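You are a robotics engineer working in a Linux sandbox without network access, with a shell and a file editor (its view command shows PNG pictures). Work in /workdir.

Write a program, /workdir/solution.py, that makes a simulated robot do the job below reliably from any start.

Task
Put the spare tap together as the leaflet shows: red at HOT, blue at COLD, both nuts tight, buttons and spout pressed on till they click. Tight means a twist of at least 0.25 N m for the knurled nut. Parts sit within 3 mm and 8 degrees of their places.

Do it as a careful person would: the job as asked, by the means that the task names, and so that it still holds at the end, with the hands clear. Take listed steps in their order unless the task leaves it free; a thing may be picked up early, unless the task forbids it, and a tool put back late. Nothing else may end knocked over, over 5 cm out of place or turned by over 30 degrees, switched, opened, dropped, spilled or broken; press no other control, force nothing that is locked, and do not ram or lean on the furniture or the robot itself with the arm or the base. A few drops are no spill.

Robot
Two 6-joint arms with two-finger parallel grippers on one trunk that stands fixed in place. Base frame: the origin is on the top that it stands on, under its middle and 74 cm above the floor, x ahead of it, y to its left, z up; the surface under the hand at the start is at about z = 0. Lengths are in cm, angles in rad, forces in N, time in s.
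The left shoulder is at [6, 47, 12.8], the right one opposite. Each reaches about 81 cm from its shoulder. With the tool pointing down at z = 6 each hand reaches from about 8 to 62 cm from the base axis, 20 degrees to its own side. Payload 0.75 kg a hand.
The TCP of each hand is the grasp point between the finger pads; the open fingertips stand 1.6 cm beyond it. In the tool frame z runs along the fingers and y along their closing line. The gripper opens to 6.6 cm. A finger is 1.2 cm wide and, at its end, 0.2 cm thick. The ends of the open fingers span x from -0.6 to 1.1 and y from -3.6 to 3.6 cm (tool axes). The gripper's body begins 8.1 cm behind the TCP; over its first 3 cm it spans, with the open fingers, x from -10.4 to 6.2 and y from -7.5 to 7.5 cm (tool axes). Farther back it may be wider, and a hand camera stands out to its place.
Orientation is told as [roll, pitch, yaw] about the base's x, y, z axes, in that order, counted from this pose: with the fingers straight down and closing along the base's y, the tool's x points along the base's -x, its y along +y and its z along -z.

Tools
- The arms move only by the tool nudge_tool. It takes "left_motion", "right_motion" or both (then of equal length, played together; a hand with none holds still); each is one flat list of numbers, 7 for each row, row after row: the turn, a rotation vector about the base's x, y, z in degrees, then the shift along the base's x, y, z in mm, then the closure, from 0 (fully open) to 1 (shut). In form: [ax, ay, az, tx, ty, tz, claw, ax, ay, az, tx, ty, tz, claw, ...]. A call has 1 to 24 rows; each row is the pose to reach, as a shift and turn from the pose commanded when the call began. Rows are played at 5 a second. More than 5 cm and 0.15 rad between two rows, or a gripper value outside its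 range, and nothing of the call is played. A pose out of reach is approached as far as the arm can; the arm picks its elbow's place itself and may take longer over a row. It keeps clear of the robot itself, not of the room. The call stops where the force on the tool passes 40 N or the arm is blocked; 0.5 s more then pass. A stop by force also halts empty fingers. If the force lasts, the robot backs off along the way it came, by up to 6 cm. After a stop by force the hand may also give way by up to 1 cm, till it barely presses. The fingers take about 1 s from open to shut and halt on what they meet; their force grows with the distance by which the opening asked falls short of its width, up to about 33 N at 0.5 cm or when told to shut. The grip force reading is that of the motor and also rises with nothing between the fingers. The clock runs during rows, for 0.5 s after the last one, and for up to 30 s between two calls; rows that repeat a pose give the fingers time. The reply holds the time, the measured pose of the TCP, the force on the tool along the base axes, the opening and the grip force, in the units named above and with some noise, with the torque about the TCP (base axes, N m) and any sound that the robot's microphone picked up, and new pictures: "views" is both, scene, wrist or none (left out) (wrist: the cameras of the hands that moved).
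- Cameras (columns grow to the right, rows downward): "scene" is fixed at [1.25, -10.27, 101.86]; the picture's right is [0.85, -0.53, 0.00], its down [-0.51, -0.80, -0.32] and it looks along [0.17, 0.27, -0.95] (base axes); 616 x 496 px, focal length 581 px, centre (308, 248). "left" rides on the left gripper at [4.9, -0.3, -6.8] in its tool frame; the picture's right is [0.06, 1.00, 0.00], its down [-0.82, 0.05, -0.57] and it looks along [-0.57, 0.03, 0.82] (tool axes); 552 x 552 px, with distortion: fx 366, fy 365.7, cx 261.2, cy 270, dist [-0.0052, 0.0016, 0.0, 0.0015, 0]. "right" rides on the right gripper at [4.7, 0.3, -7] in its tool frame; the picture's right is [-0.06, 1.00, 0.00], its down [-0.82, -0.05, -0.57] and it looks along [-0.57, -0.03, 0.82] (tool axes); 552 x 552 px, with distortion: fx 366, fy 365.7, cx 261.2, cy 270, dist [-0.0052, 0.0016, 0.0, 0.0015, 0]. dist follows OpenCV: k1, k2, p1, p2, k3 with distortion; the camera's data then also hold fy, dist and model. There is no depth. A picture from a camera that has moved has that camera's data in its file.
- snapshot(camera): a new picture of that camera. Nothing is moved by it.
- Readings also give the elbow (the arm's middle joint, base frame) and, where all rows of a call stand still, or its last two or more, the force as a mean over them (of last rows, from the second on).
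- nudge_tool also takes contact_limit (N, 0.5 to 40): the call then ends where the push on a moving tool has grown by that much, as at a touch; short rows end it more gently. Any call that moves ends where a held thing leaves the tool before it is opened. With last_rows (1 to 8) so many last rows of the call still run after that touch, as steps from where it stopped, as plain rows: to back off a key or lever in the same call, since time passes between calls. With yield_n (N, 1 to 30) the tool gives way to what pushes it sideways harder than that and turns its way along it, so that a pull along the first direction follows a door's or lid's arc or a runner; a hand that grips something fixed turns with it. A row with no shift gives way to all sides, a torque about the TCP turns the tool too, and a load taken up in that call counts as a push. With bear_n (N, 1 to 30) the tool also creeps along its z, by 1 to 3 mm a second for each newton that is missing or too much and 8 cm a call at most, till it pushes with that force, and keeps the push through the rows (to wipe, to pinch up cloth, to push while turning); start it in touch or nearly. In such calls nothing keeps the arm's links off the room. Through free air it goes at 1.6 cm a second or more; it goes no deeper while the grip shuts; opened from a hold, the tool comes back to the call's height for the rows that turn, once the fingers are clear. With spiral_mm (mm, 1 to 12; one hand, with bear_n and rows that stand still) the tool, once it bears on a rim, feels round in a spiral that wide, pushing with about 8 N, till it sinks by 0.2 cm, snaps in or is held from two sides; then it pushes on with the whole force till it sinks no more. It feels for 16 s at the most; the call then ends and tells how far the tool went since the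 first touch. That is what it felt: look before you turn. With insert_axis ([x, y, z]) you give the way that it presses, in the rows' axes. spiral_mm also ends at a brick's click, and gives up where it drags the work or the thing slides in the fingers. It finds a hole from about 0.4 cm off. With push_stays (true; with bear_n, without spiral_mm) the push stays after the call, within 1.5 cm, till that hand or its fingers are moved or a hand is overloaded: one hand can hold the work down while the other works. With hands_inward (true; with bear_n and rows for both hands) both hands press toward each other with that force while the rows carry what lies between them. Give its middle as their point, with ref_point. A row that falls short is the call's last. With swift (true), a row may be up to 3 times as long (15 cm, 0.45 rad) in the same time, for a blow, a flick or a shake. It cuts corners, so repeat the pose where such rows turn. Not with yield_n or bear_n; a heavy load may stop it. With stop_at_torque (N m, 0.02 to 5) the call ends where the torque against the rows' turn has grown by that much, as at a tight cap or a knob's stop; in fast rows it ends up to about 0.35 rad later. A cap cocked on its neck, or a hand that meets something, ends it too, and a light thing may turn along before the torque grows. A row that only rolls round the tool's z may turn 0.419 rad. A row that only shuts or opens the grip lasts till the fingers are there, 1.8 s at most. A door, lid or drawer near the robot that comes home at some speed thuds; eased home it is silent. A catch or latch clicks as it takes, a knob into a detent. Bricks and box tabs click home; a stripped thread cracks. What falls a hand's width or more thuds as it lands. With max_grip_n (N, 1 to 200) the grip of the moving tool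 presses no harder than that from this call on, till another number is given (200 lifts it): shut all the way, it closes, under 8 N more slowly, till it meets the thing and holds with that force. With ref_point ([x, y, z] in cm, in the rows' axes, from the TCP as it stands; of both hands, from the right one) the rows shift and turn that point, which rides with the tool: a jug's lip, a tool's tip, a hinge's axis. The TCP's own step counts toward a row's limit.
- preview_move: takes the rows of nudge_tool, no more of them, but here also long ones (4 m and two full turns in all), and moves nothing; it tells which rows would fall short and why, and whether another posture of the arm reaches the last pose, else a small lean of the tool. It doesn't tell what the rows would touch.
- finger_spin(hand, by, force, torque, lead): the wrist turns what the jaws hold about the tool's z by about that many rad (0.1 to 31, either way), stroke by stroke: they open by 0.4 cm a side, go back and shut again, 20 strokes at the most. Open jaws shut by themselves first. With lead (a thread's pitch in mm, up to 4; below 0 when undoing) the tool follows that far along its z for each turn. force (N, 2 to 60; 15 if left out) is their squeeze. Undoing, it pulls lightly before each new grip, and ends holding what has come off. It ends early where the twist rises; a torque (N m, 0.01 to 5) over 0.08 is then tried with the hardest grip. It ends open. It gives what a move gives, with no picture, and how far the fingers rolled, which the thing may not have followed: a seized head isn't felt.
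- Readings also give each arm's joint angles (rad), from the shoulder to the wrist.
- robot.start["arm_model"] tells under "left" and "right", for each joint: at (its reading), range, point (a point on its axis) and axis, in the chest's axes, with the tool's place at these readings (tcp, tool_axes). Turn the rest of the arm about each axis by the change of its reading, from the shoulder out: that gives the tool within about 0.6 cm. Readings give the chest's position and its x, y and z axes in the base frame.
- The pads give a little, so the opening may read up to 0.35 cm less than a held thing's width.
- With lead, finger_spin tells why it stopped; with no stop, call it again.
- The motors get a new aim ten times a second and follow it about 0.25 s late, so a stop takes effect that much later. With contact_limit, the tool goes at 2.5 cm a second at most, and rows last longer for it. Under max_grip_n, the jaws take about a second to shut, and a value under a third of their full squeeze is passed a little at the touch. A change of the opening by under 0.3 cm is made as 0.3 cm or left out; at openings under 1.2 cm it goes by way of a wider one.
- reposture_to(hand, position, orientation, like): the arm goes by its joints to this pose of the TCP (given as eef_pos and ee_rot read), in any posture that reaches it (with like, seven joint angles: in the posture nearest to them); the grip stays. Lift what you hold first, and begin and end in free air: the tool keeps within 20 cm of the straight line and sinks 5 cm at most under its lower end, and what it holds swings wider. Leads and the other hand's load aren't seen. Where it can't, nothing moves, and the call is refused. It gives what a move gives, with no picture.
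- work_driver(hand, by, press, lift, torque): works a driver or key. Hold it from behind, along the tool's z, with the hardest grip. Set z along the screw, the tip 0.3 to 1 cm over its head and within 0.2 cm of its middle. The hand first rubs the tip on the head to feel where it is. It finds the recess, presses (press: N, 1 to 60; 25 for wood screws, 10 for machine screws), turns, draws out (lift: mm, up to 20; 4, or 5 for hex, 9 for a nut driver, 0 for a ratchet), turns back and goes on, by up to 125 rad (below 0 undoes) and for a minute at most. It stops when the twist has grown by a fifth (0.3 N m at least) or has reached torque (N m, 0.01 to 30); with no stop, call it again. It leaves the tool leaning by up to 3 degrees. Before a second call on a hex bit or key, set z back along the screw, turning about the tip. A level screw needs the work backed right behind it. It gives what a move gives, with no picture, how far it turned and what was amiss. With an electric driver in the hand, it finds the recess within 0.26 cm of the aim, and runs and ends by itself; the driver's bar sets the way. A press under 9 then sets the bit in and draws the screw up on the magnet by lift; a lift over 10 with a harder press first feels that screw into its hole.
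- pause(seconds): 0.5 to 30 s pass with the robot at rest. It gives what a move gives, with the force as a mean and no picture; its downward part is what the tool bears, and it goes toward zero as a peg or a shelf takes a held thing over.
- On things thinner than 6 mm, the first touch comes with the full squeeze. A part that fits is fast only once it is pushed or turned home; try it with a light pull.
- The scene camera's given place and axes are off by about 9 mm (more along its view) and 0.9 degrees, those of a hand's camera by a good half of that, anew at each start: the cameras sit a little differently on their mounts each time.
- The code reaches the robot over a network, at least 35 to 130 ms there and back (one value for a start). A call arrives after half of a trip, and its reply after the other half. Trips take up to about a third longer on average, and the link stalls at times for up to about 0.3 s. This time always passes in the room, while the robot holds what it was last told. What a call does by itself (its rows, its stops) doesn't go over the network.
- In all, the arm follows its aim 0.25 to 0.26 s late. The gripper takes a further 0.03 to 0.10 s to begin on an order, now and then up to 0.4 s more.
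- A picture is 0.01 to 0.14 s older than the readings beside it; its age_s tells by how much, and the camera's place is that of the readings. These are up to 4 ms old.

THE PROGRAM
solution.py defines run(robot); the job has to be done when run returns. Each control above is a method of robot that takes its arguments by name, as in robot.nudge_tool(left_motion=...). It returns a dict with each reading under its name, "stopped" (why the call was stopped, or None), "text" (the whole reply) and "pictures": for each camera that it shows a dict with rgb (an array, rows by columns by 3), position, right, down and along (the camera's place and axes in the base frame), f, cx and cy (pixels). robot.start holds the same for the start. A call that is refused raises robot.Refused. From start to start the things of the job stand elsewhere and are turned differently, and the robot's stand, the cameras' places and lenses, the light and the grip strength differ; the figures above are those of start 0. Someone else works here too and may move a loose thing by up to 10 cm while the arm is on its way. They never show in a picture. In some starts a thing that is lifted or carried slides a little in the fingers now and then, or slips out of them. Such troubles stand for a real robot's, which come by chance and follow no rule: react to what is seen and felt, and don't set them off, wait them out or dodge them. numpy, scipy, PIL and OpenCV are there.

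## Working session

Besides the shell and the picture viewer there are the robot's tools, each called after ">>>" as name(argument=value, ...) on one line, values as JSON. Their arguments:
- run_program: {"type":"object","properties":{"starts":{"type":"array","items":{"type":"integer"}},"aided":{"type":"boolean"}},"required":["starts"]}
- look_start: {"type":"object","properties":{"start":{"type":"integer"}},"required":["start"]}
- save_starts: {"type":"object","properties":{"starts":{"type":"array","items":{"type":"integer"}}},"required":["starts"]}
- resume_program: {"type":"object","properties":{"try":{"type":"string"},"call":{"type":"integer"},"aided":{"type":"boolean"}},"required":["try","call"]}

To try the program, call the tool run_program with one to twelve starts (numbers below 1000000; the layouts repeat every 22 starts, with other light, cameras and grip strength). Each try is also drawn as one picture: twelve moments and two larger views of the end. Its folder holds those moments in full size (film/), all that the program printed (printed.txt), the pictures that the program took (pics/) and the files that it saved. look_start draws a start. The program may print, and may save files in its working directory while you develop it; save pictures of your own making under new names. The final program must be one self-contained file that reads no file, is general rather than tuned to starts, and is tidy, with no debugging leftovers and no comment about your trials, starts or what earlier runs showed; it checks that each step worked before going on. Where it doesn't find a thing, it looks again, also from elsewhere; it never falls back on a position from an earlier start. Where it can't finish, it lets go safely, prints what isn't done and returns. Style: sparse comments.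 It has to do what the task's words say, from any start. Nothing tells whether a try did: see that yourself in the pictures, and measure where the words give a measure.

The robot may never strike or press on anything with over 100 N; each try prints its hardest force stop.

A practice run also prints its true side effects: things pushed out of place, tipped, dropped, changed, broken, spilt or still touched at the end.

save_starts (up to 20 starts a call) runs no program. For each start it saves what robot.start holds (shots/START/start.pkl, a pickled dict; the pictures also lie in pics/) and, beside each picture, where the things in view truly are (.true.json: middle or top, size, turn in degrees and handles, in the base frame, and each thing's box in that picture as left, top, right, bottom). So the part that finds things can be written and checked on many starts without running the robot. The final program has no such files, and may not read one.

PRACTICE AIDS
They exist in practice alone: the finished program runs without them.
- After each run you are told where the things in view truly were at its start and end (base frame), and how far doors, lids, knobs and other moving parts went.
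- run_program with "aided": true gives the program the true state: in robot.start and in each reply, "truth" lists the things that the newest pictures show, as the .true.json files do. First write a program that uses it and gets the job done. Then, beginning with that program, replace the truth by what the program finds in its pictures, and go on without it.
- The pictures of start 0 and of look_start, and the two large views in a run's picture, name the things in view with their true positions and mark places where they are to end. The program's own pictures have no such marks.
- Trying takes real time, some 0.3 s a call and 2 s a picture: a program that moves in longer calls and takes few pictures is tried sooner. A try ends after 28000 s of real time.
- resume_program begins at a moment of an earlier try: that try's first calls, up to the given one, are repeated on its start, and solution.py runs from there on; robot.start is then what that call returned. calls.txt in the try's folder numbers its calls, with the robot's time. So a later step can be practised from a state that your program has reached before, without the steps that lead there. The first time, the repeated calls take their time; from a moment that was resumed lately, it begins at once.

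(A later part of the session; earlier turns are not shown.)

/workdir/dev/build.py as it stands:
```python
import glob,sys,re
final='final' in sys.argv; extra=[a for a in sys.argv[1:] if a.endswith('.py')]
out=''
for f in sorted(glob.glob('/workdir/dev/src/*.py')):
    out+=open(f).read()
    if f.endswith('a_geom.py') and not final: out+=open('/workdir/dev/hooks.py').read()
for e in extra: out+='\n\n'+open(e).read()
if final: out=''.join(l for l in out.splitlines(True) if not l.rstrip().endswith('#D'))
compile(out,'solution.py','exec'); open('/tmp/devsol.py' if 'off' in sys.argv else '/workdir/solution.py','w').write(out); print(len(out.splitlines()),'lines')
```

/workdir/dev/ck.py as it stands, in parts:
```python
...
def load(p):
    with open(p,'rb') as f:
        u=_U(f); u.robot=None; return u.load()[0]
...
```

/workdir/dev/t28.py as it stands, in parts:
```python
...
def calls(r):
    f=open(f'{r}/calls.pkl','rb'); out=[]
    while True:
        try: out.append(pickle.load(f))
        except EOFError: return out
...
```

View /workdir/runs/049_start880009/film.png

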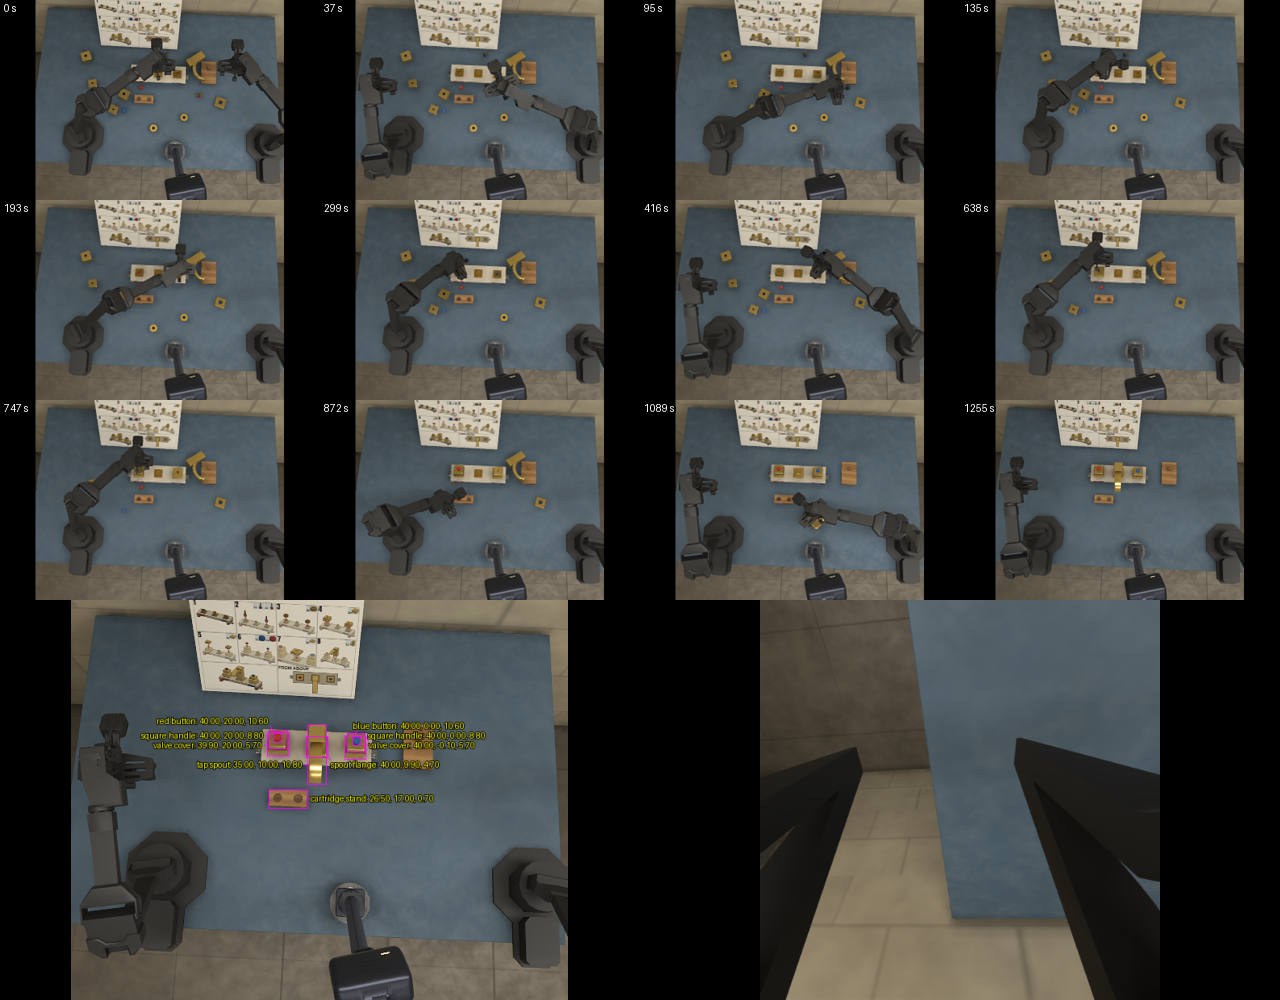

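```bash
cd /workdir; sed -n 655,682p runs/049_start880009/calls.txt | tr '\n' ';'; python dev/build.py
```

```text
655 987.4 s nudge_tool;656 989.0 s nudge_tool;657 990.5 s nudge_tool;658 991.4 s nudge_tool;659 1017.2 s nudge_tool;660 1021.4 s nudge_tool;661 1022.2 s nudge_tool;662 1024.2 s nudge_tool;663 1025.0 s nudge_tool;664 1026.8 s nudge_tool;665 1027.8 s nudge_tool;666 1028.8 s nudge_tool;667 1029.7 s nudge_tool;668 1031.9 s nudge_tool;669 1033.7 s nudge_tool;670 1034.4 s nudge_tool;671 1038.3 s nudge_tool;672 1044.2 s nudge_tool;673 1049.5 s nudge_tool;674 1053.7 s nudge_tool;675 1054.5 s reposture_to;676 1055.3 s nudge_tool;677 1057.4 s nudge_tool;678 1058.3 s nudge_tool;679 1059.3 s nudge_tool;680 1060.0 s nudge_tool;681 1061.6 s nudge_tool;682 1063.2 s nudge_tool;2500 lines
```

>>> run_program(starts=[880009])

```text
start 880009: the program ran to its end; ended at 1295 s after 820 calls; force stops 0; side effects: none; picture: runs/050_start880009/film.png
truly, at the start (base frame, cm): red cartridge middle [29.7, -12.3, 3.2], turned 94.0 degrees; valve cover middle [28.4, 27.4, 1.7], turned -113.0 degrees; square handle middle [20.2, 32.5, 1.1], turned 73.0 degrees; blue cartridge middle [51.7, 6.8, 3.2], turned -104.0 degrees; valve cover middle [48.5, 49.4, 1.7], turned 22.0 degrees; square handle middle [33.8, 44.7, 1.1], turned 10.0 degrees; spout flange middle [26.5, -23.4, 0.7], turned -17.0 degrees; knurled nut middle [11.4, 11.2, 0.8], turned -60.0 degrees; red button middle [32.9, 18.8, 0.6], turned -94.0 degrees; knurled nut middle [17.6, -4.4, 0.8], turned 52.0 degrees; blue button middle [20.0, 26.9, 0.6], turned -112.0 degrees; tap spout middle [45.0, -12.3, 2.6], turned 20.0 degrees; spout stand middle [42.7, -17.0, 1.7], turned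 -90.0 degrees; cartridge stand middle [26.5, 17.0, 0.7], turned -90.0 degrees; leaflet middle [65.4, 21.2, 13.3], turned -91.0 degrees
truly, at the end (base frame, cm): valve cover middle [40.0, 20.0, 5.7], turned 0.0 degrees; square handle middle [40.0, 20.0, 8.8], turned 90.0 degrees; valve cover middle [40.0, 0.0, 5.7], turned 90.0 degrees; square handle middle [40.1, 0.0, 8.8], turned 90.0 degrees; spout flange middle [40.1, 9.9, 4.7], turned 90.0 degrees; red button middle [40.0, 20.0, 10.6], turned -126.0 degrees; blue button middle [40.1, 0.0, 10.6], turned 91.0 degrees; tap spout middle [35.0, 10.0, 10.8], turned -90.0 degrees; cartridge stand middle [26.5, 17.0, 0.7], turned -90.0 degrees
Trying again because the arm stopped in row 8 (right hand): the arm was blocked.
Trying again because the arm stopped in row 10 (right hand): the arm was blocked.
```

```bash
cd /workdir; cp dev/final_049.py solution.py; awk '/CHECKPOINT 11/{f=1} f' runs/050_start880009/log.txt | grep -v "saw \|no fit\|adjust\|lower \|try " | cut -c1-230 | head -60
cat > /tmp/bl.py <<'E'
import pickle,numpy as np
np.set_printoptions(precision=3,suppress=True,linewidth=200)
f=open('/workdir/runs/050_start880009/calls.pkl','rb'); C=[]
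while True:
    try: C.append(pickle.load(f))
    except EOFError: break
for i,(n,kw,o) in enumerate(C):
    if o.get('stopped') and 'blocked' in o['stopped']:
        for j in range(i-4,i+2):
            n,kw,o=C[j]; print(j,n,len(kw.get('right_motion',[]))//7,o['t'],o['right_eef_pos'],o['right_force'],np.array(o['right_joint angles']),o['stopped'])
        print(C[i][2]['text'][-900:]); print(np.array(C[i][1]['right_motion']).reshape(-1,7)[[0,5,-1]])
E
python /tmp/bl.py
```

```text
 682 CHECKPOINT 11
 682 plan spout [ 45.1  -12.3    2.63] 3 16 cost 36.1 ('right', 90, array([15.13, -7.33,  2.19]), 90, False, [np.float64(1.0), np.float64(0.71)])
~ 682 left route [0, np.int32(1)] leeway 0 0 [23.23 50.1  26.09]
~ 683 right route [0, np.int32(1)] leeway 0 0 [ 50.3  -10.07  12.48]
~ 685 right LOOK [50.27 -9.75 12.69]
~ 687 right LOOK [ 50.09 -10.31   5.95]
 698 pick spout right [ 0.17 -0.51  1.76  0.91  0.63  0.03] [-2.2 -2.3 -0.5]
 699 gap 4.09 32.9
~ 701 right LOOK [ 49.71 -10.44   6.46]
 701 held True [ 0.16  0.11 -1.81 -1.38 -0.91  0.55] 4.06 q 0.88
 701 right route [0, np.int32(10), np.int32(13), np.int32(1)] leeway 0.9 40 [19.29 -6.61  7.25]
 702 TEXT nudge_tool ['stopped in row 8 (right hand): the arm was blocked; the commanded pose is now the measured one']
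 702 TROUBLE the arm stopped in row 8 (right hand): the arm was blocked 
 702 right route [0, np.int32(10), np.int32(1)] leeway 0.9 25 [16.38  2.55  7.25]
 703 TEXT nudge_tool ['stopped in row 10 (right hand): the arm was blocked; the commanded pose is now the measured one']
 703 TROUBLE the arm stopped in row 10 (right hand): the arm was blocked 
~ 703 right route [0, np.int32(22), np.int32(1)] leeway 0 8 [16.38  2.55  7.25]
~ 708 right LOOK [16.64  2.94  9.16]
 708 held True [ 0.39  0.09 -2.02 -1.35 -0.93  0.48] 4.06 q 0.92
~ 716 right LOOK [16.43  2.68  9.34]
 716 plan spout [19.54 -1.56  2.19] 4 16 cost 11.7 ('right', 90, array([15.13, -7.33,  2.19]), 90, False, [np.float64(0.85), np.float64(0.71)])
~ 716 right route [0, np.int32(1)] leeway 0 0 [16.41  2.45 12.44]
~ 718 right LOOK [16.5   2.52 12.62]
~ 720 right LOOK [16.46  2.42  5.82]
 722 pick spout right [ 0.13  0.08  0.58 -0.02 -0.21  0.06] [0.  0.6 2.4]
 723 gap 4.06 33.0
~ 726 right LOOK [16.49  2.7   8.63]
 726 held True [ 0.56  0.01 -0.51  0.31  0.08  0.28] 4.06 q 0.91
~ 726 right route [0, np.int32(1)] leeway 0 0 [19.26 -6.59  7.39]
~ 728 right LOOK [19.31 -6.56  7.42]
 728 held True [ 0.49  0.07 -0.44  0.24  0.07  0.26] 4.06 q 0.92
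~ 738 right LOOK [19.23 -6.75  9.42]
 738 plan spout [19.51 -1.51  2.19] 20 16 cost 6.4 ('right', -64, array([24.97, -6.09,  1.17]), 35, False, [np.float64(0.79), np.float64(0.64)])
~ 738 right route [0, np.int32(1)] leeway 0 0 [24.11 -5.76 12.21]
~ 741 right LOOK [24.22 -5.8  12.19]
~ 743 right LOOK [21.72 -6.13  7.74]
 747 pick spout right [-0.14  0.36 -0.03 -0.16 -0.36  0.07] [0.4 1.5 2.8]
 748 gap 4.06 33.0
~ 751 right LOOK [20.11 -6.3   9.11]
 751 held True [ 0.27  0.05 -0.25 -0.04  0.5   0.15] 4.06 q 0.91
~ 751 right route [0, np.int32(31), np.int32(1)] leeway 0 4 [21.45 -5.63  9.38]
~ 753 right LOOK [21.49 -5.75  9.42]
 753 held True [ 0.28  0.09 -0.24  0.19  0.86  0.13] 4.06 q 0.94
~ 763 right LOOK [16.71 -8.85  6.97]
 763 plan spout [19.42 -1.41  2.59] 40 16 cost 0.5 ('left', 0, array([40.34, 10.  ,  5.27]), 0, True, [np.float64(0.77), np.float64(0.84)])
~ 763 right route [0, np.int32(1)] leeway 0 0 [ 23.3  -50.46  26.07]
~ 765 left route [0, np.int32(1)] leeway 0 0 [16.8   0.62 14.92]
~ 767 left LOOK [16.87  0.63 14.83]
~ 769 left LOOK [19.13 -1.23 10.7 ]
 773 pick spout left [-0.3   0.18 -0.09 -0.24  0.02  0.19] [-1.5  5.6 -1.4]
 774 gap 4.09 33.3
~ 777 left LOOK [21.12 -3.04 13.1 ]
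 777 held True [ 0.37  0.01 -0.17  0.39 -0.13 -0.36] 4.09 q 0.93
~ 777 left route [0, np.int32(5), np.int32(1)] leeway 0 2 [35.93 10.   18.91]
~ 779 left LOOK [36.   10.08 18.77]
 779 held True [ 0.47  0.02 -0.24  0.39 -0.01 -0.37] 4.09 q 0.92
~ 782 left LOOK [39.8  10.03 16.5 ]
 782 held True [ 0.55  0.02 -0.31  0.41  0.02 -0.33] 4.09 q 0.90
 799 lowered spout [-0.23 -0.78  4.03 -0.3  -0.06  0.18] [ 0.6 -1.7 15.8]
~ 800 left LOOK [39.91  9.94 13.89]
698 nudge_tool 2 1075.7 [49.64, -10.44, 3.52] [-2.2, -2.3, -0.5] [0.674 1.035 0.    0.524 0.07  1.681 1.602] None
699 nudge_tool 7 1077.9 [49.65, -10.45, 3.52] [0.5, -1.0, 0.4] [0.674 1.035 0.    0.524 0.068 1.681 1.6  ] None
700 nudge_tool 5 1079.5 [49.45, -10.68, 6.62] [-6.7, -4.9, -5.5] [0.674 1.04  0.    0.408 0.066 1.796 1.6  ] None
701 nudge_tool 1 1080.2 [49.45, -10.67, 6.65] [-6.4, -4.3, -5.8] [0.674 1.04  0.    0.408 0.066 1.796 1.6  ] None
702 nudge_tool 24 1083.4 [48.06, -11.86, 5.08] [-4.6, -3.8, -5.1] [0.674 1.031 0.    0.489 0.065 1.82  1.6  ] stopped in row 8 (right hand): the arm was blocked; the commanded pose is now the measured one
703 nudge_tool 24 1086.9 [46.66, -12.99, 5.53] [-7.1, -5.4, -6.0] [0.674 1.011 0.    0.529 0.065 1.885 1.604] stopped in row 10 (right hand): the arm was blocked; the commanded pose is now the measured one
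t: 1083.4
left_eef_pos: [22.76, 50.04, 26.05]
left_ee_rot: [-0.001, 0.004, -0.003]
left_force: [-0.3, 0.6, 0.7]
left_moment: [-0.01, 0.04, 0.02]
left_finger_gap: 6.57
left_finger_force: 0.0
left_joint angles: [-0.182, -0.614, 0.0, 2.009, 0.002, 1.752, -0.187]
left_elbow: [-6.21, 44.8, 40.8]
right_eef_pos: [48.06, -11.86, 5.08]
right_ee_rot: [-0.201, 0.058, -0.925]
right_force: [-4.6, -3.8, -5.1]
right_moment: [0.1, -0.22, -0.02]
right_finger_gap: 4.06
right_finger_force: 33.0
right_joint angles: [0.674, 1.031, 0.0, 0.489, 0.065, 1.82, 1.6]
right_elbow: [28.51, -29.0, 23.09]
right joints allow a turn about the tool's z of: [1.396, -4.538]
chest position: [0.01, 0.01, 12.8]
chest axes: [[1.0, 0.0, -0.0001], [0.0, 1.0, 0.0], [0.0001, 0.0, 1.0]]
stops so far: 1
stopped in row 8 (right hand): the arm was blocked; the commanded pose is now the measured one
[[  0.372  -0.465   0.     -0.497  -0.397   8.478   1.   ]
 [  0.688  -0.889   0.088 -12.954 -10.439  51.541   1.   ]
 [  2.642  -2.02   22.299 -87.674 -39.21  151.761   1.   ]]
699 nudge_tool 7 1077.9 [49.65, -10.45, 3.52] [0.5, -1.0, 0.4] [0.674 1.035 0.    0.524 0.068 1.681 1.6  ] None
700 nudge_tool 5 1079.5 [49.45, -10.68, 6.62] [-6.7, -4.9, -5.5] [0.674 1.04  0.    0.408 0.066 1.796 1.6  ] None
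701 nudge_tool 1 1080.2 [49.45, -10.67, 6.65] [-6.4, -4.3, -5.8] [0.674 1.04  0.    0.408 0.066 1.796 1.6  ] None
702 nudge_tool 24 1083.4 [48.06, -11.86, 5.08] [-4.6, -3.8, -5.1] [0.674 1.031 0.    0.489 0.065 1.82  1.6  ] stopped in row 8 (right hand): the arm was blocked; the commanded pose is now the measured one
703 nudge_tool 24 1086.9 [46.66, -12.99, 5.53] [-7.1, -5.4, -6.0] [0.674 1.011 0.    0.529 0.065 1.885 1.604] stopped in row 10 (right hand): the arm was blocked; the commanded pose is now the measured one
704 nudge_tool 24 1092.6 [36.29, -10.82, 20.61] [8.1, 8.6, -1.5] [0.843 0.616 0.    0.745 0.08  2.    1.525] None
t: 1086.9
left_eef_pos: [22.77, 50.04, 26.05]
left_ee_rot: [-0.001, 0.004, -0.003]
left_force: [0.0, -0.6, -0.5]
left_moment: [0.0, 0.02, -0.02]
left_finger_gap: 6.57
left_finger_force: 0.0
left_joint angles: [-0.182, -0.614, 0.0, 2.009, 0.002, 1.752, -0.187]
left_elbow: [-6.21, 44.8, 40.8]
right_eef_pos: [46.66, -12.99, 5.53]
right_ee_rot: [-0.285, 0.054, -0.927]
right_force: [-7.1, -5.4, -6.0]
right_moment: [-0.1, -0.05, 0.03]
right_finger_gap: 4.06
right_finger_force: 33.3
right_joint angles: [0.674, 1.011, 0.0, 0.529, 0.065, 1.885, 1.604]
right_elbow: [28.31, -29.18, 23.71]
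right joints allow a turn about the tool's z of: [1.396, -4.538]
chest position: [0.01, 0.01, 12.8]
chest axes: [[1.0, 0.0, -0.0001], [0.0, 1.0, 0.0], [0.0001, 0.0, 1.0]]
stops so far: 2
stopped in row 10 (right hand): the arm was blocked; the commanded pose is now the measured one
[[  0.475  -0.596   0.009   0.525   0.409   8.725   1.   ]
 [  1.894  -2.386   0.079  -4.098  -3.36   52.842   1.   ]
 [  1.013  -1.347   0.405 -65.901 -53.104 166.116   1.   ]]
```

```bash
cd /workdir; cmp solution.py dev/final_049.py && echo final
```

```text
final
```

>>> run_program(starts=[880011,880012,880013,880014,880015,880016,880017,880018,880019,880020,880021])

```text
start 880011: the program ran to its end; ended at 1349 s after 848 calls; force stops 0; side effects: none; picture: runs/051_start880011/film.png
truly, at the start (base frame, cm): red cartridge middle [32.3, 19.1, 3.2], turned -55.0 degrees; valve cover middle [21.5, 26.7, 1.7], turned -148.0 degrees; square handle middle [42.8, 17.0, 1.1], turned 172.0 degrees; blue cartridge middle [11.0, -3.9, 3.2], turned 160.0 degrees; valve cover middle [37.9, 28.0, 1.7], turned -20.0 degrees; square handle middle [9.4, 3.4, 1.1], turned 42.0 degrees; spout flange middle [41.9, -11.1, 0.7], turned -79.0 degrees; knurled nut middle [15.2, -17.4, 0.8], turned 57.0 degrees; red button middle [27.0, 13.2, 0.6], turned 8.0 degrees; knurled nut middle [26.6, -11.8, 0.8], turned -1.0 degrees; blue button middle [0.8, 9.2, 0.6], turned -96.0 degrees; tap spout middle [32.7, -39.9, 2.1], turned 126.0 degrees; cartridge stand middle [21.5, 2.0, 0.7], turned -90.0 degrees; spout stand middle [32.4, -33.5, 1.7], turned -115.0 degrees; leaflet middle [59.2, 5.4, 13.3], turned -94.0 degrees
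truly, at the end (base frame, cm): valve cover middle [35.0, -15.0, 5.7], turned 0.0 degrees; square handle middle [35.0, 5.0, 8.8], turned 180.0 degrees; valve cover middle [35.0, 4.9, 5.7], turned -90.0 degrees; square handle middle [35.0, -15.0, 8.8], turned 90.0 degrees; spout flange middle [34.9, -5.0, 4.7], turned 90.0 degrees; red button middle [35.0, 5.0, 10.6], turned 35.0 degrees; blue button middle [35.0, -15.0, 10.6], turned -61.0 degrees; tap spout middle [30.0, -5.0, 10.8], turned -90.0 degrees; spout stand middle [32.4, -33.5, 1.7], turned -115.0 degrees
Trying again because the nut is not where it was.
Trying again because the arm stopped in row 1 (left hand): the held thing left the tool.

start 880012: the program ran to its end; ended at 1033 s after 682 calls; force stops 0; side effects: none; picture: runs/051_start880012/film.png
truly, at the start (base frame, cm): red cartridge middle [13.0, 12.7, 3.2], turned 55.0 degrees; valve cover middle [48.8, 24.0, 1.7], turned 151.0 degrees; square handle middle [39.4, 37.0, 1.1], turned -115.0 degrees; blue cartridge middle [32.9, 3.6, 3.2], turned 130.0 degrees; valve cover middle [49.7, 38.6, 1.7], turned -129.0 degrees; square handle middle [22.5, 48.4, 1.1], turned 100.0 degrees; spout flange middle [47.8, 9.9, 0.7], turned 122.0 degrees; knurled nut middle [19.2, 15.4, 0.8], turned -152.0 degrees; red button middle [30.6, 25.1, 0.6], turned -149.0 degrees; knurled nut middle [20.4, -9.8, 0.8], turned -56.0 degrees; blue button middle [15.1, 31.5, 0.6], turned 5.0 degrees; tap spout middle [41.5, -26.5, 2.7], turned -127.0 degrees; cartridge stand middle [26.5, 17.0, 0.7], turned -90.0 degrees; spout stand middle [48.4, -20.9, 1.7], turned -102.0 degrees; leaflet middle [65.5, 16.2, 13.3], turned -89.0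 degrees
truly, at the end (base frame, cm): valve cover middle [40.0, 20.0, 5.7], turned -180.0 degrees; square handle middle [40.1, 20.0, 8.8], turned -90.0 degrees; valve cover middle [39.9, 0.0, 5.7], turned -90.0 degrees; square handle middle [40.0, 0.0, 8.8], turned -180.0 degrees; spout flange middle [40.0, 10.0, 4.7], turned -90.0 degrees; red button middle [40.0, 20.0, 10.6], turned -108.0 degrees; blue button middle [40.0, 0.0, 10.6], turned -106.0 degrees; tap spout middle [35.0, 10.0, 10.8], turned -90.0 degrees; cartridge stand middle [26.5, 17.0, 0.7], turned -90.0 degrees

start 880013: the program ran to its end; ended at 1142 s after 739 calls; force stops 0; side effects: none; picture: runs/051_start880013/film.png
truly, at the start (base frame, cm): red cartridge middle [9.8, 19.4, 3.2], turned -111.0 degrees; valve cover middle [27.4, 7.3, 1.7], turned -4.0 degrees; square handle middle [31.6, 27.5, 1.1], turned -85.0 degrees; blue cartridge middle [26.0, -2.1, 3.2], turned 6.0 degrees; valve cover middle [44.5, 11.9, 1.7], turned -31.0 degrees; square handle middle [56.3, 38.0, 1.1], turned 112.0 degrees; spout flange middle [19.2, -18.2, 0.7], turned 52.0 degrees; knurled nut middle [11.5, 4.1, 0.8], turned -152.0 degrees; red button middle [18.4, 19.8, 0.6], turned 88.0 degrees; knurled nut middle [23.2, -10.8, 0.8], turned -178.0 degrees; blue button middle [16.2, 31.5, 0.6], turned -104.0 degrees; tap spout middle [40.4, -31.7, 2.1], turned -159.0 degrees; spout stand middle [37.8, -21.7, 1.7], turned -91.0 degrees; cartridge stand middle [21.5, 12.0, 0.7], turned -90.0 degrees; leaflet middle [60.6, 10.0, 13.3], turned -92.0 degrees
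truly, at the end (base frame, cm): valve cover middle [35.0, -5.0, 5.7], turned -90.0 degrees; square handle middle [35.0, 15.0, 8.8], turned 180.0 degrees; valve cover middle [35.0, 15.0, 5.7], turned -90.0 degrees; square handle middle [35.1, -5.0, 8.8], turned 89.0 degrees; spout flange middle [35.0, 5.0, 4.7], turned -90.0 degrees; red button middle [35.0, 15.0, 10.6], turned 87.0 degrees; blue button middle [35.0, -4.9, 10.6], turned 36.0 degrees; tap spout middle [30.0, 5.0, 10.8], turned -90.0 degrees; spout stand middle [37.8, -21.7, 1.7], turned -91.0 degrees

start 880014: the program ran to its end; ended at 1024 s after 644 calls; force stops 0; side effects: none; picture: runs/051_start880014/film.png
truly, at the start (base frame, cm): red cartridge middle [26.5, 11.5, 3.2], turned 85.0 degrees; valve cover middle [53.7, 46.0, 1.7], turned -140.0 degrees; blue cartridge middle [20.3, 30.1, 3.2], turned -63.0 degrees; valve cover middle [31.1, 25.2, 1.7], turned -14.0 degrees; square handle middle [28.4, 33.9, 1.1], turned 71.0 degrees; spout flange middle [23.9, -25.3, 0.7], turned -64.0 degrees; knurled nut middle [15.4, 5.9, 0.8], turned 10.0 degrees; red button middle [15.6, 28.1, 0.6], turned 57.0 degrees; knurled nut middle [14.6, -14.3, 0.8], turned 66.0 degrees; blue button middle [18.1, 37.0, 0.6], turned 77.0 degrees; tap spout middle [30.1, -8.5, 2.1], turned 93.0 degrees; spout stand middle [37.8, -22.0, 1.7], turned -90.0 degrees; cartridge stand middle [21.5, 12.0, 0.7], turned -90.0 degrees; leaflet middle [56.5, 15.1, 13.3], turned -99.0 degrees
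truly, at the end (base frame, cm): valve cover middle [35.0, -5.1, 5.7], turned -90.0 degrees; square handle middle [35.0, -5.1, 8.8], turned 0.0 degrees; valve cover middle [35.0, 15.0, 5.7], turned 0.0 degrees; square handle middle [35.0, 15.0, 8.8], turned 90.0 degrees; spout flange middle [35.0, 5.1, 4.7], turned -180.0 degrees; red button middle [35.0, 15.0, 10.6], turned 94.0 degrees; blue button middle [35.0, -5.1, 10.6], turned -172.0 degrees; tap spout middle [30.0, 5.0, 10.8], turned -90.0 degrees; spout stand middle [37.8, -22.0, 1.7], turned -90.0 degrees

start 880015: the program ran to its end; ended at 1358 s after 828 calls; force stops 0; side effects: none; picture: runs/051_start880015/film.png
truly, at the start (base frame, cm): red cartridge middle [34.9, 25.5, 3.2], turned -131.0 degrees; valve cover middle [51.2, 36.4, 1.7], turned 119.0 degrees; square handle middle [23.8, 23.3, 1.1], turned 29.0 degrees; blue cartridge middle [49.4, -4.2, 3.2], turned -157.0 degrees; valve cover middle [48.2, 11.1, 1.7], turned -123.0 degrees; square handle middle [25.8, 42.5, 1.1], turned -151.0 degrees; spout flange middle [32.1, -6.5, 0.7], turned 178.0 degrees; knurled nut middle [21.9, 1.4, 0.8], turned 90.0 degrees; red button middle [19.8, 15.8, 0.6], turned 57.0 degrees; knurled nut middle [22.1, -15.0, 0.8], turned 58.0 degrees; blue button middle [30.8, 31.0, 0.6], turned -51.0 degrees; tap spout middle [47.1, -23.3, 6.5], turned -119.0 degrees; cartridge stand middle [26.5, 12.0, 0.7], turned -90.0 degrees; spout stand middle [49.7, -24.8, 1.7], turned -119.0 degrees; leaflet middle [64.6, 5.4, 13.3], turned -91.0 degrees
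truly, at the end (base frame, cm): valve cover middle [40.1, -5.0, 5.7], turned 90.0 degrees; square handle middle [40.0, -4.9, 8.8], turned -90.0 degrees; valve cover middle [40.1, 15.0, 5.7], turned -180.0 degrees; square handle middle [40.0, 15.0, 8.8], turned -180.0 degrees; spout flange middle [40.0, 4.9, 4.7], turned 180.0 degrees; red button middle [40.0, 15.0, 10.6], turned 53.0 degrees; blue button middle [40.0, -4.9, 10.6], turned 125.0 degrees; tap spout middle [35.0, 5.0, 10.8], turned -90.0 degrees; spout stand middle [49.8, -24.8, 1.7], turned -119.0 degrees
Trying again because the arm stopped in row 5 (left hand): the held thing left the tool.
Trying again because the handle is not where it was.

start 880016: the program ran to its end; ended at 1358 s after 873 calls; force stops 0; side effects: none; picture: runs/051_start880016/film.png
truly, at the start (base frame, cm): red cartridge middle [24.0, -7.9, 3.2], turned -22.0 degrees; valve cover middle [18.2, 14.8, 1.7], turned 59.0 degrees; square handle middle [34.0, 18.2, 1.1], turned -72.0 degrees; blue cartridge middle [46.5, -8.2, 3.2], turned 83.0 degrees; valve cover middle [40.4, 27.8, 1.7], turned 11.0 degrees; square handle middle [48.4, 14.7, 1.1], turned -6.0 degrees; spout flange middle [30.8, -23.8, 0.7], turned 105.0 degrees; knurled nut middle [20.0, 4.7, 0.8], turned 96.0 degrees; red button middle [26.9, 18.5, 0.6], turned -99.0 degrees; knurled nut middle [14.4, -12.1, 0.8], turned 101.0 degrees; blue button middle [29.0, 32.1, 0.6], turned 11.0 degrees; tap spout middle [43.8, -28.1, 2.8], turned 58.0 degrees; cartridge stand middle [26.5, 2.0, 0.7], turned -90.0 degrees; spout stand middle [42.8, -32.0, 1.7], turned -90.0 degrees; leaflet middle [64.5, -6.9, 13.3], turned -90.0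 degrees
truly, at the end (base frame, cm): valve cover middle [40.0, -14.9, 5.7], turned 180.0 degrees; square handle middle [40.0, -15.0, 8.8], turned -91.0 degrees; valve cover middle [40.1, 5.0, 5.7], turned -90.0 degrees; square handle middle [40.0, 5.0, 8.8], turned 0.0 degrees; spout flange middle [40.0, -5.0, 4.7], turned -90.0 degrees; red button middle [40.0, 5.0, 10.6], turned -100.0 degrees; blue button middle [40.0, -15.0, 10.6], turned 40.0 degrees; tap spout middle [35.0, -5.0, 10.8], turned -90.0 degrees; spout stand middle [42.7, -32.1, 1.7], turned -90.0 degrees
Trying again because the cover is not where it was.
Trying again because the arm stopped in row 8 (left hand): the held thing left the tool.

start 880017: the program ran to its end; ended at 1268 s after 764 calls; force stops 0; side effects: none; picture: runs/051_start880017/film.png
truly, at the start (base frame, cm): red cartridge middle [28.2, -1.5, 3.2], turned 127.0 degrees; valve cover middle [29.8, 33.1, 1.7], turned -30.0 degrees; square handle middle [49.5, 21.6, 1.1], turned 62.0 degrees; blue cartridge middle [42.9, 2.6, 3.2], turned 29.0 degrees; valve cover middle [30.7, 21.8, 1.7], turned -94.0 degrees; square handle middle [12.4, 10.9, 1.1], turned 69.0 degrees; spout flange middle [11.8, -20.7, 0.7], turned 40.0 degrees; knurled nut middle [24.2, -7.4, 0.8], turned 15.0 degrees; red button middle [26.0, 11.0, 0.6], turned 105.0 degrees; knurled nut middle [21.9, -21.8, 0.8], turned -147.0 degrees; blue button middle [20.3, 29.9, 0.6], turned -113.0 degrees; tap spout middle [23.6, -34.7, 2.1], turned 15.0 degrees; cartridge stand middle [21.5, 2.0, 0.7], turned -90.0 degrees; spout stand middle [33.8, -35.4, 1.7], turned -93.0 degrees; leaflet middle [61.5, -8.6, 13.3],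 turned -90.0 degrees
truly, at the end (base frame, cm): valve cover middle [35.0, -15.0, 5.7], turned 90.0 degrees; square handle middle [35.0, 5.0, 8.8], turned -90.0 degrees; valve cover middle [35.0, 5.0, 5.7], turned -180.0 degrees; square handle middle [35.0, -14.9, 8.8], turned 90.0 degrees; spout flange middle [35.1, -5.0, 4.7], turned 90.0 degrees; red button middle [35.0, 4.9, 10.6], turned 41.0 degrees; blue button middle [35.0, -14.9, 10.6], turned -88.0 degrees; tap spout middle [30.0, -5.0, 10.8], turned -90.0 degrees; spout stand middle [33.8, -35.4, 1.7], turned -93.0 degrees

start 880018: the program ran to its end; ended at 1270 s after 778 calls; force stops 0; side effects: none; picture: runs/051_start880018/film.png
truly, at the start (base frame, cm): red cartridge middle [44.2, 1.0, 3.2], turned -78.0 degrees; valve cover middle [36.0, 28.2, 1.7], turned -125.0 degrees; square handle middle [34.3, 18.8, 1.1], turned 54.0 degrees; blue cartridge middle [43.5, -14.3, 3.2], turned 120.0 degrees; valve cover middle [44.1, -7.1, 1.7], turned -111.0 degrees; square handle middle [3.4, 12.8, 1.1], turned 11.0 degrees; spout flange middle [8.7, -3.1, 0.7], turned 180.0 degrees; knurled nut middle [25.7, -13.4, 0.8], turned 67.0 degrees; red button middle [27.5, 9.9, 0.6], turned -73.0 degrees; knurled nut middle [16.8, -11.8, 0.8], turned 154.0 degrees; blue button middle [23.3, 18.4, 0.6], turned 179.0 degrees; tap spout middle [43.2, -40.2, 2.1], turned 101.0 degrees; cartridge stand middle [21.5, 2.0, 0.7], turned -90.0 degrees; leaflet middle [59.5, 6.2, 13.3], turned -91.0 degrees; spout stand middle [45.8, -33.4, 1.7], turned -108.0 degrees
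truly, at the end (base frame, cm): valve cover middle [34.9, -14.9, 5.7], turned 0.0 degrees; square handle middle [35.1, 4.9, 8.8], turned 0.0 degrees; valve cover middle [35.1, 5.1, 5.7], turned 0.0 degrees; square handle middle [35.0, -15.0, 8.8], turned 0.0 degrees; spout flange middle [35.0, -5.0, 4.7], turned 0.0 degrees; red button middle [35.0, 5.0, 10.6], turned 45.0 degrees; blue button middle [35.0, -15.0, 10.6], turned -151.0 degrees; tap spout middle [30.0, -5.0, 10.8], turned -90.0 degrees; spout stand middle [45.8, -33.4, 1.7], turned -108.0 degrees

start 880019: the program ran to its end; ended at 1098 s after 712 calls; force stops 0; side effects: none; picture: runs/051_start880019/film.png
truly, at the start (base frame, cm): red cartridge middle [47.0, 17.3, 3.2], turned 104.0 degrees; valve cover middle [45.6, 24.8, 1.7], turned 151.0 degrees; square handle middle [34.6, 39.6, 1.1], turned 124.0 degrees; blue cartridge middle [23.0, 26.0, 3.2], turned -171.0 degrees; valve cover middle [55.8, 39.4, 1.7], turned 177.0 degrees; square handle middle [23.9, 37.5, 1.1], turned -164.0 degrees; spout flange middle [25.5, -14.0, 0.7], turned 137.0 degrees; knurled nut middle [33.4, -3.8, 0.8], turned 1.0 degrees; red button middle [29.3, 24.0, 0.6], turned -70.0 degrees; knurled nut middle [16.1, -16.4, 0.8], turned 81.0 degrees; blue button middle [41.6, 35.2, 0.6], turned -166.0 degrees; tap spout middle [31.6, -32.7, 2.1], turned 128.0 degrees; cartridge stand middle [26.5, 12.0, 0.7], turned -90.0 degrees; spout stand middle [27.6, -25.8, 1.7], turned -78.0 degrees; leaflet middle [63.7, -0.6, 13.3], turned -89.0 degrees
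truly, at the end (base frame, cm): valve cover middle [40.0, 15.0, 5.7], turned 90.0 degrees; square handle middle [40.1, -5.0, 8.8], turned 180.0 degrees; valve cover middle [40.0, -5.0, 5.7], turned 180.0 degrees; square handle middle [40.0, 15.0, 8.8], turned -180.0 degrees; spout flange middle [40.0, 4.9, 4.7], turned -180.0 degrees; red button middle [40.0, 15.0, 10.6], turned -131.0 degrees; blue button middle [40.0, -5.0, 10.6], turned -117.0 degrees; tap spout middle [35.0, 5.0, 10.8], turned -90.0 degrees; spout stand middle [27.6, -25.8, 1.7], turned -78.0 degrees
Trying again because the handle is not where it was.

start 880020: the program ran to its end; ended at 1211 s after 789 calls; force stops 0; side effects: none; picture: runs/051_start880020/film.png
truly, at the start (base frame, cm): red cartridge middle [32.1, -8.1, 3.2], turned 61.0 degrees; valve cover middle [50.1, 0.3, 1.7], turned 179.0 degrees; square handle middle [28.2, 30.4, 1.1], turned -85.0 degrees; blue cartridge middle [12.4, -4.8, 3.2], turned -115.0 degrees; valve cover middle [65.0, 43.7, 1.7], turned -115.0 degrees; square handle middle [30.0, 53.0, 1.1], turned 161.0 degrees; spout flange middle [13.5, 7.4, 0.7], turned 31.0 degrees; knurled nut middle [23.3, 4.6, 0.8], turned 103.0 degrees; red button middle [22.5, 35.3, 0.6], turned -154.0 degrees; knurled nut middle [23.6, -12.5, 0.8], turned -59.0 degrees; blue button middle [31.7, 37.9, 0.6], turned -115.0 degrees; tap spout middle [36.3, -22.6, 2.1], turned 116.0 degrees; cartridge stand middle [26.5, 17.0, 0.7], turned -90.0 degrees; spout stand middle [42.7, -17.0, 1.7], turned -90.0 degrees; leaflet middle [65.4, 10.6, 13.3], turned -90.0 degrees
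truly, at the end (base frame, cm): valve cover middle [40.1, 19.9, 5.7], turned -180.0 degrees; square handle middle [40.1, 20.0, 8.8], turned -90.0 degrees; valve cover middle [39.9, 0.0, 5.7], turned 180.0 degrees; square handle middle [40.1, 0.0, 8.8], turned -90.0 degrees; spout flange middle [40.0, 10.0, 4.7], turned 0.0 degrees; red button middle [40.1, 20.0, 10.6], turned -148.0 degrees; blue button middle [40.1, 0.0, 10.6], turned 64.0 degrees; tap spout middle [35.0, 10.0, 10.8], turned -90.0 degrees; cartridge stand middle [26.5, 17.0, 0.7], turned -90.0 degrees
Trying again because the nut has moved in the fingers.

start 880021: the program ran to its end; ended at 1123 s after 710 calls; force stops 0; side effects: none; picture: runs/051_start880021/film.png
truly, at the start (base frame, cm): red cartridge middle [35.7, 4.3, 3.2], turned -70.0 degrees; valve cover middle [46.6, 39.7, 1.7], turned -60.0 degrees; square handle middle [13.8, 21.3, 1.1], turned 8.0 degrees; blue cartridge middle [17.5, 35.6, 3.2], turned 27.0 degrees; valve cover middle [36.4, 36.8, 1.7], turned 18.0 degrees; square handle middle [32.6, 22.3, 1.1], turned -48.0 degrees; spout flange middle [16.3, -34.3, 0.7], turned -65.0 degrees; knurled nut middle [18.4, -11.1, 0.8], turned 170.0 degrees; red button middle [26.0, 19.5, 0.6], turned 172.0 degrees; knurled nut middle [35.8, -20.2, 0.8], turned 36.0 degrees; blue button middle [24.0, 28.5, 0.6], turned -69.0 degrees; tap spout middle [38.3, -36.1, 2.7], turned -62.0 degrees; leaflet middle [54.2, 7.0, 13.3], turned -89.0 degrees; spout stand middle [31.3, -31.6, 1.7], turned -63.0 degrees; cartridge stand middle [16.5, 7.0, 0.7], turned -90.0 degrees
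truly, at the end (base frame, cm): valve cover middle [30.0, -10.0, 5.7], turned -90.0 degrees; square handle middle [30.0, -10.0, 8.8], turned -180.0 degrees; valve cover middle [30.1, 10.1, 5.7], turned -90.0 degrees; square handle middle [30.0, 10.0, 8.8], turned -90.0 degrees; spout flange middle [30.0, 0.0, 4.7], turned 90.0 degrees; red button middle [30.0, 10.0, 10.6], turned 17.0 degrees; blue button middle [30.0, -10.0, 10.6], turned 53.0 degrees; tap spout middle [25.0, 0.0, 10.8], turned -90.0 degrees; spout stand middle [31.3, -31.7, 1.7], turned -63.0 degrees
```

```bash
cd /workdir; R="runs/049_start* runs/051_start*"; for k in "left the tool\|slipped out" "moved in the fingers" "blocked" "not where it was" "Stopped because\|not clear\|may not be"; do echo "$k: $(for r in $R; do grep -l "$k" $r/printed.txt; done | wc -l) runs"; done; cmp solution.py runs/051_start880021/solution.py && cmp solution.py runs/049_start880000/solution.py && echo "same file"; grep twists runs/050_start880009/log.txt | cut -c1-170 | tail -6
python - <<'E'
import glob,cv2,numpy as np
fs=[sorted(glob.glob(r+'/film/*.png'))[-1] for r in sorted(glob.glob('/workdir/runs/049_start*')+glob.glob('/workdir/runs/051_start*'))]
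ims=[]
for f in fs:
    im=cv2.resize(cv2.imread(f),(370,298),interpolation=cv2.INTER_AREA); cv2.putText(im,f.split('start')[1][:6],(4,16),0,.5,(0,255,255),1); ims.append(im)
ims+=[np.zeros_like(ims[0])]*(25-len(ims))
cv2.imwrite('/tmp/ends.png',np.vstack([np.hstack(ims[i:i+5]) for i in range(0,25,5)]))
E
```

```text
left the tool\|slipped out: 6 runs
moved in the fingers: 1 runs
blocked: 1 runs
not where it was: 6 runs
Stopped because\|not clear\|may not be: 0 runs
same file
 213 twists [0.0, 0.09, 0.15, 0.2, 0.21, 0.23, 0.29, 0.34, 0.31, 0.35, 0.43, 0.42] 3.88
 329 twists [0.0, 0.06, 0.28, 0.29, 0.27, 0.31, 0.35, 0.39, 0.45, 0.48] 3.88
```

View /tmp/ends.png

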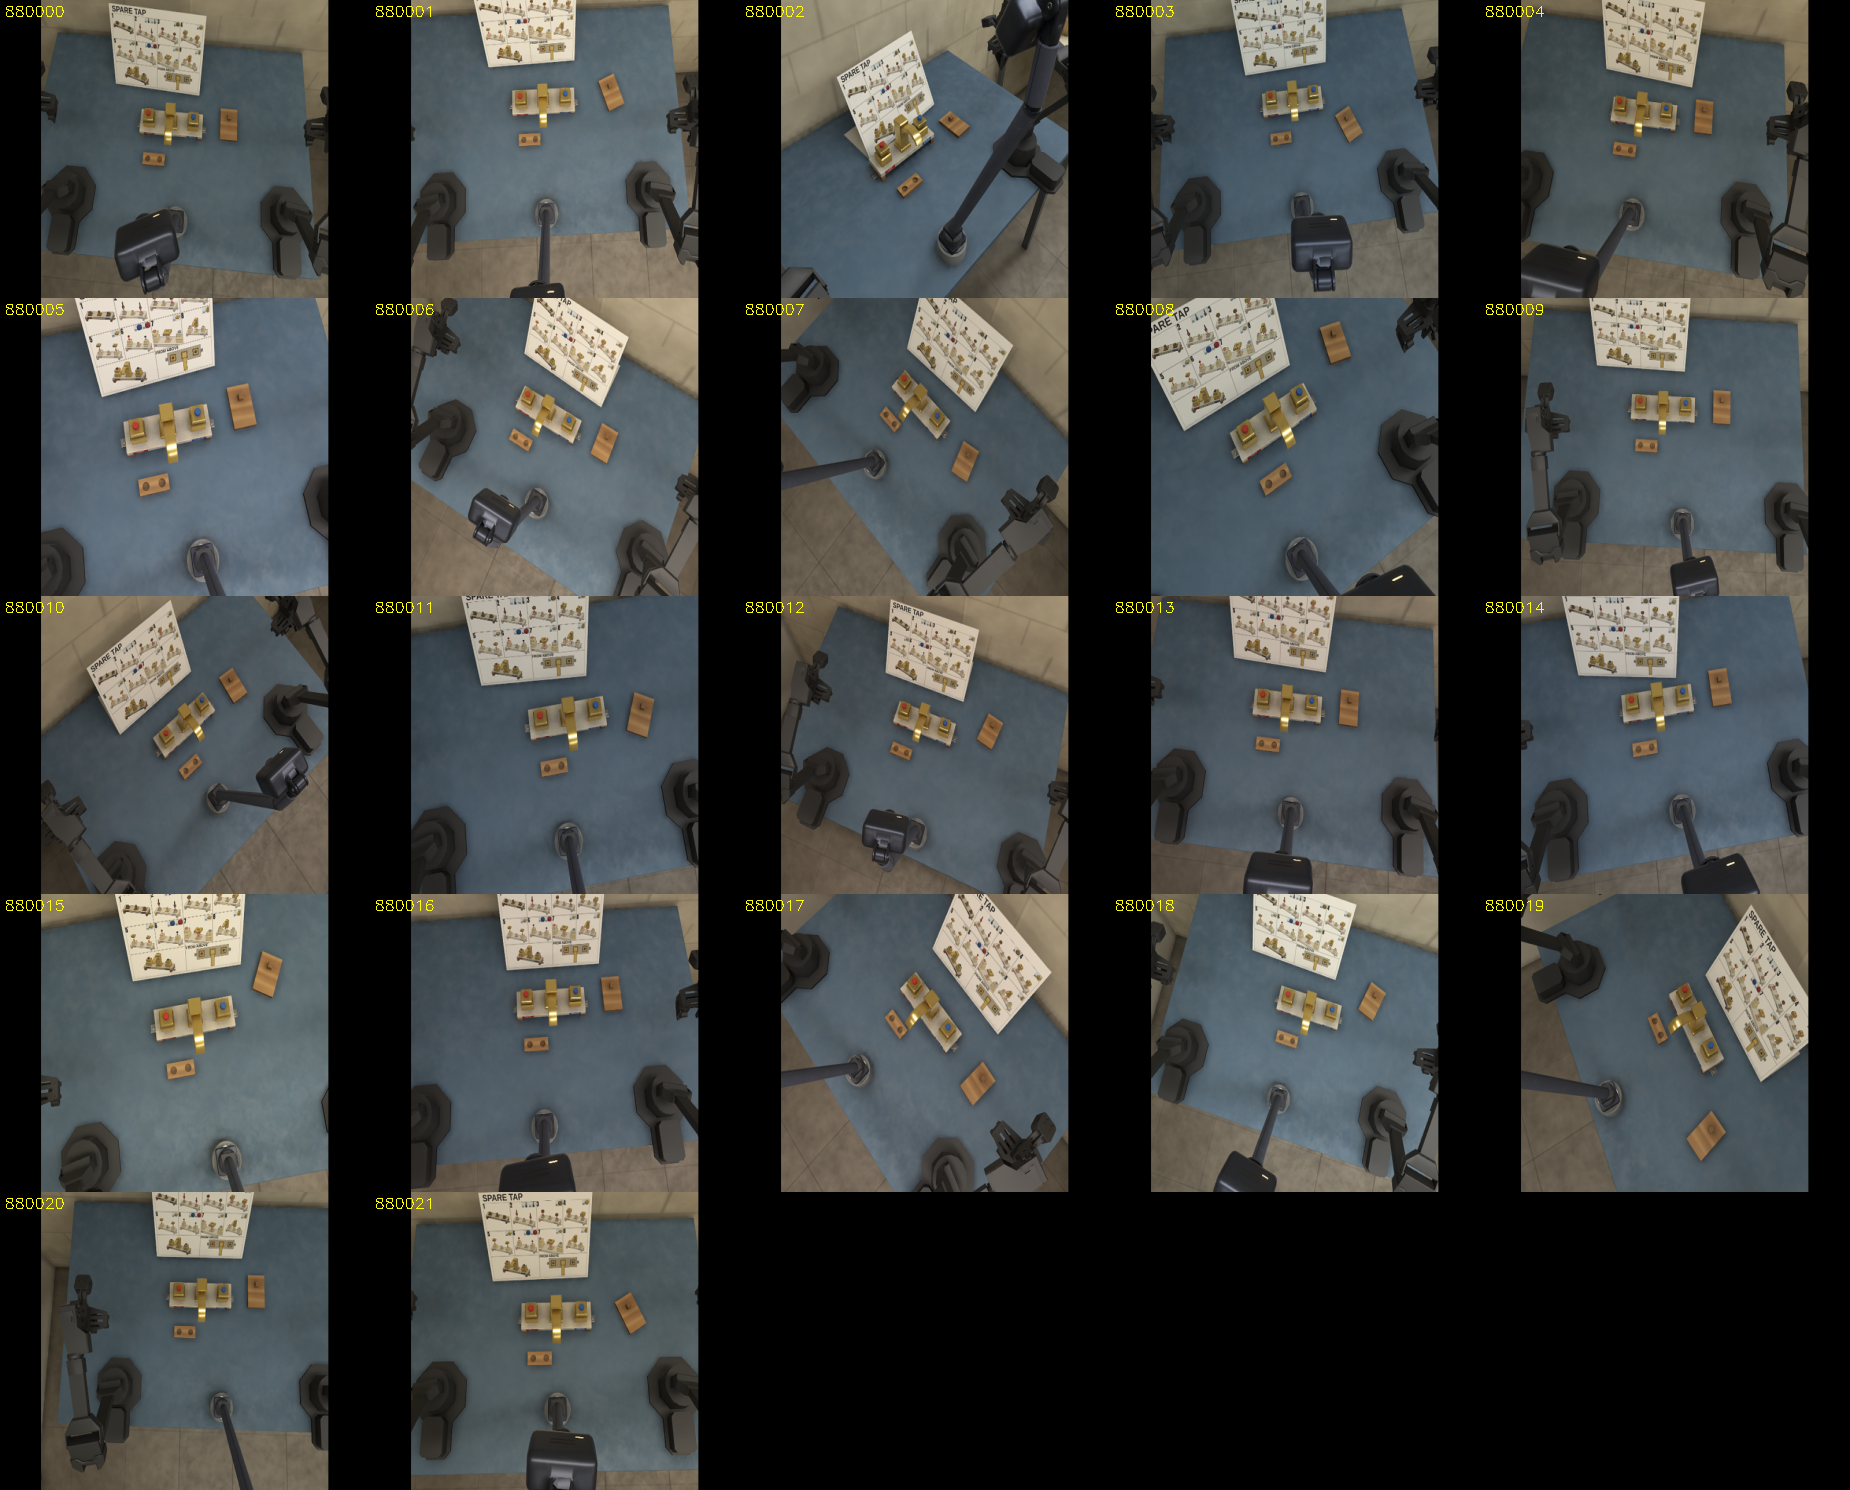

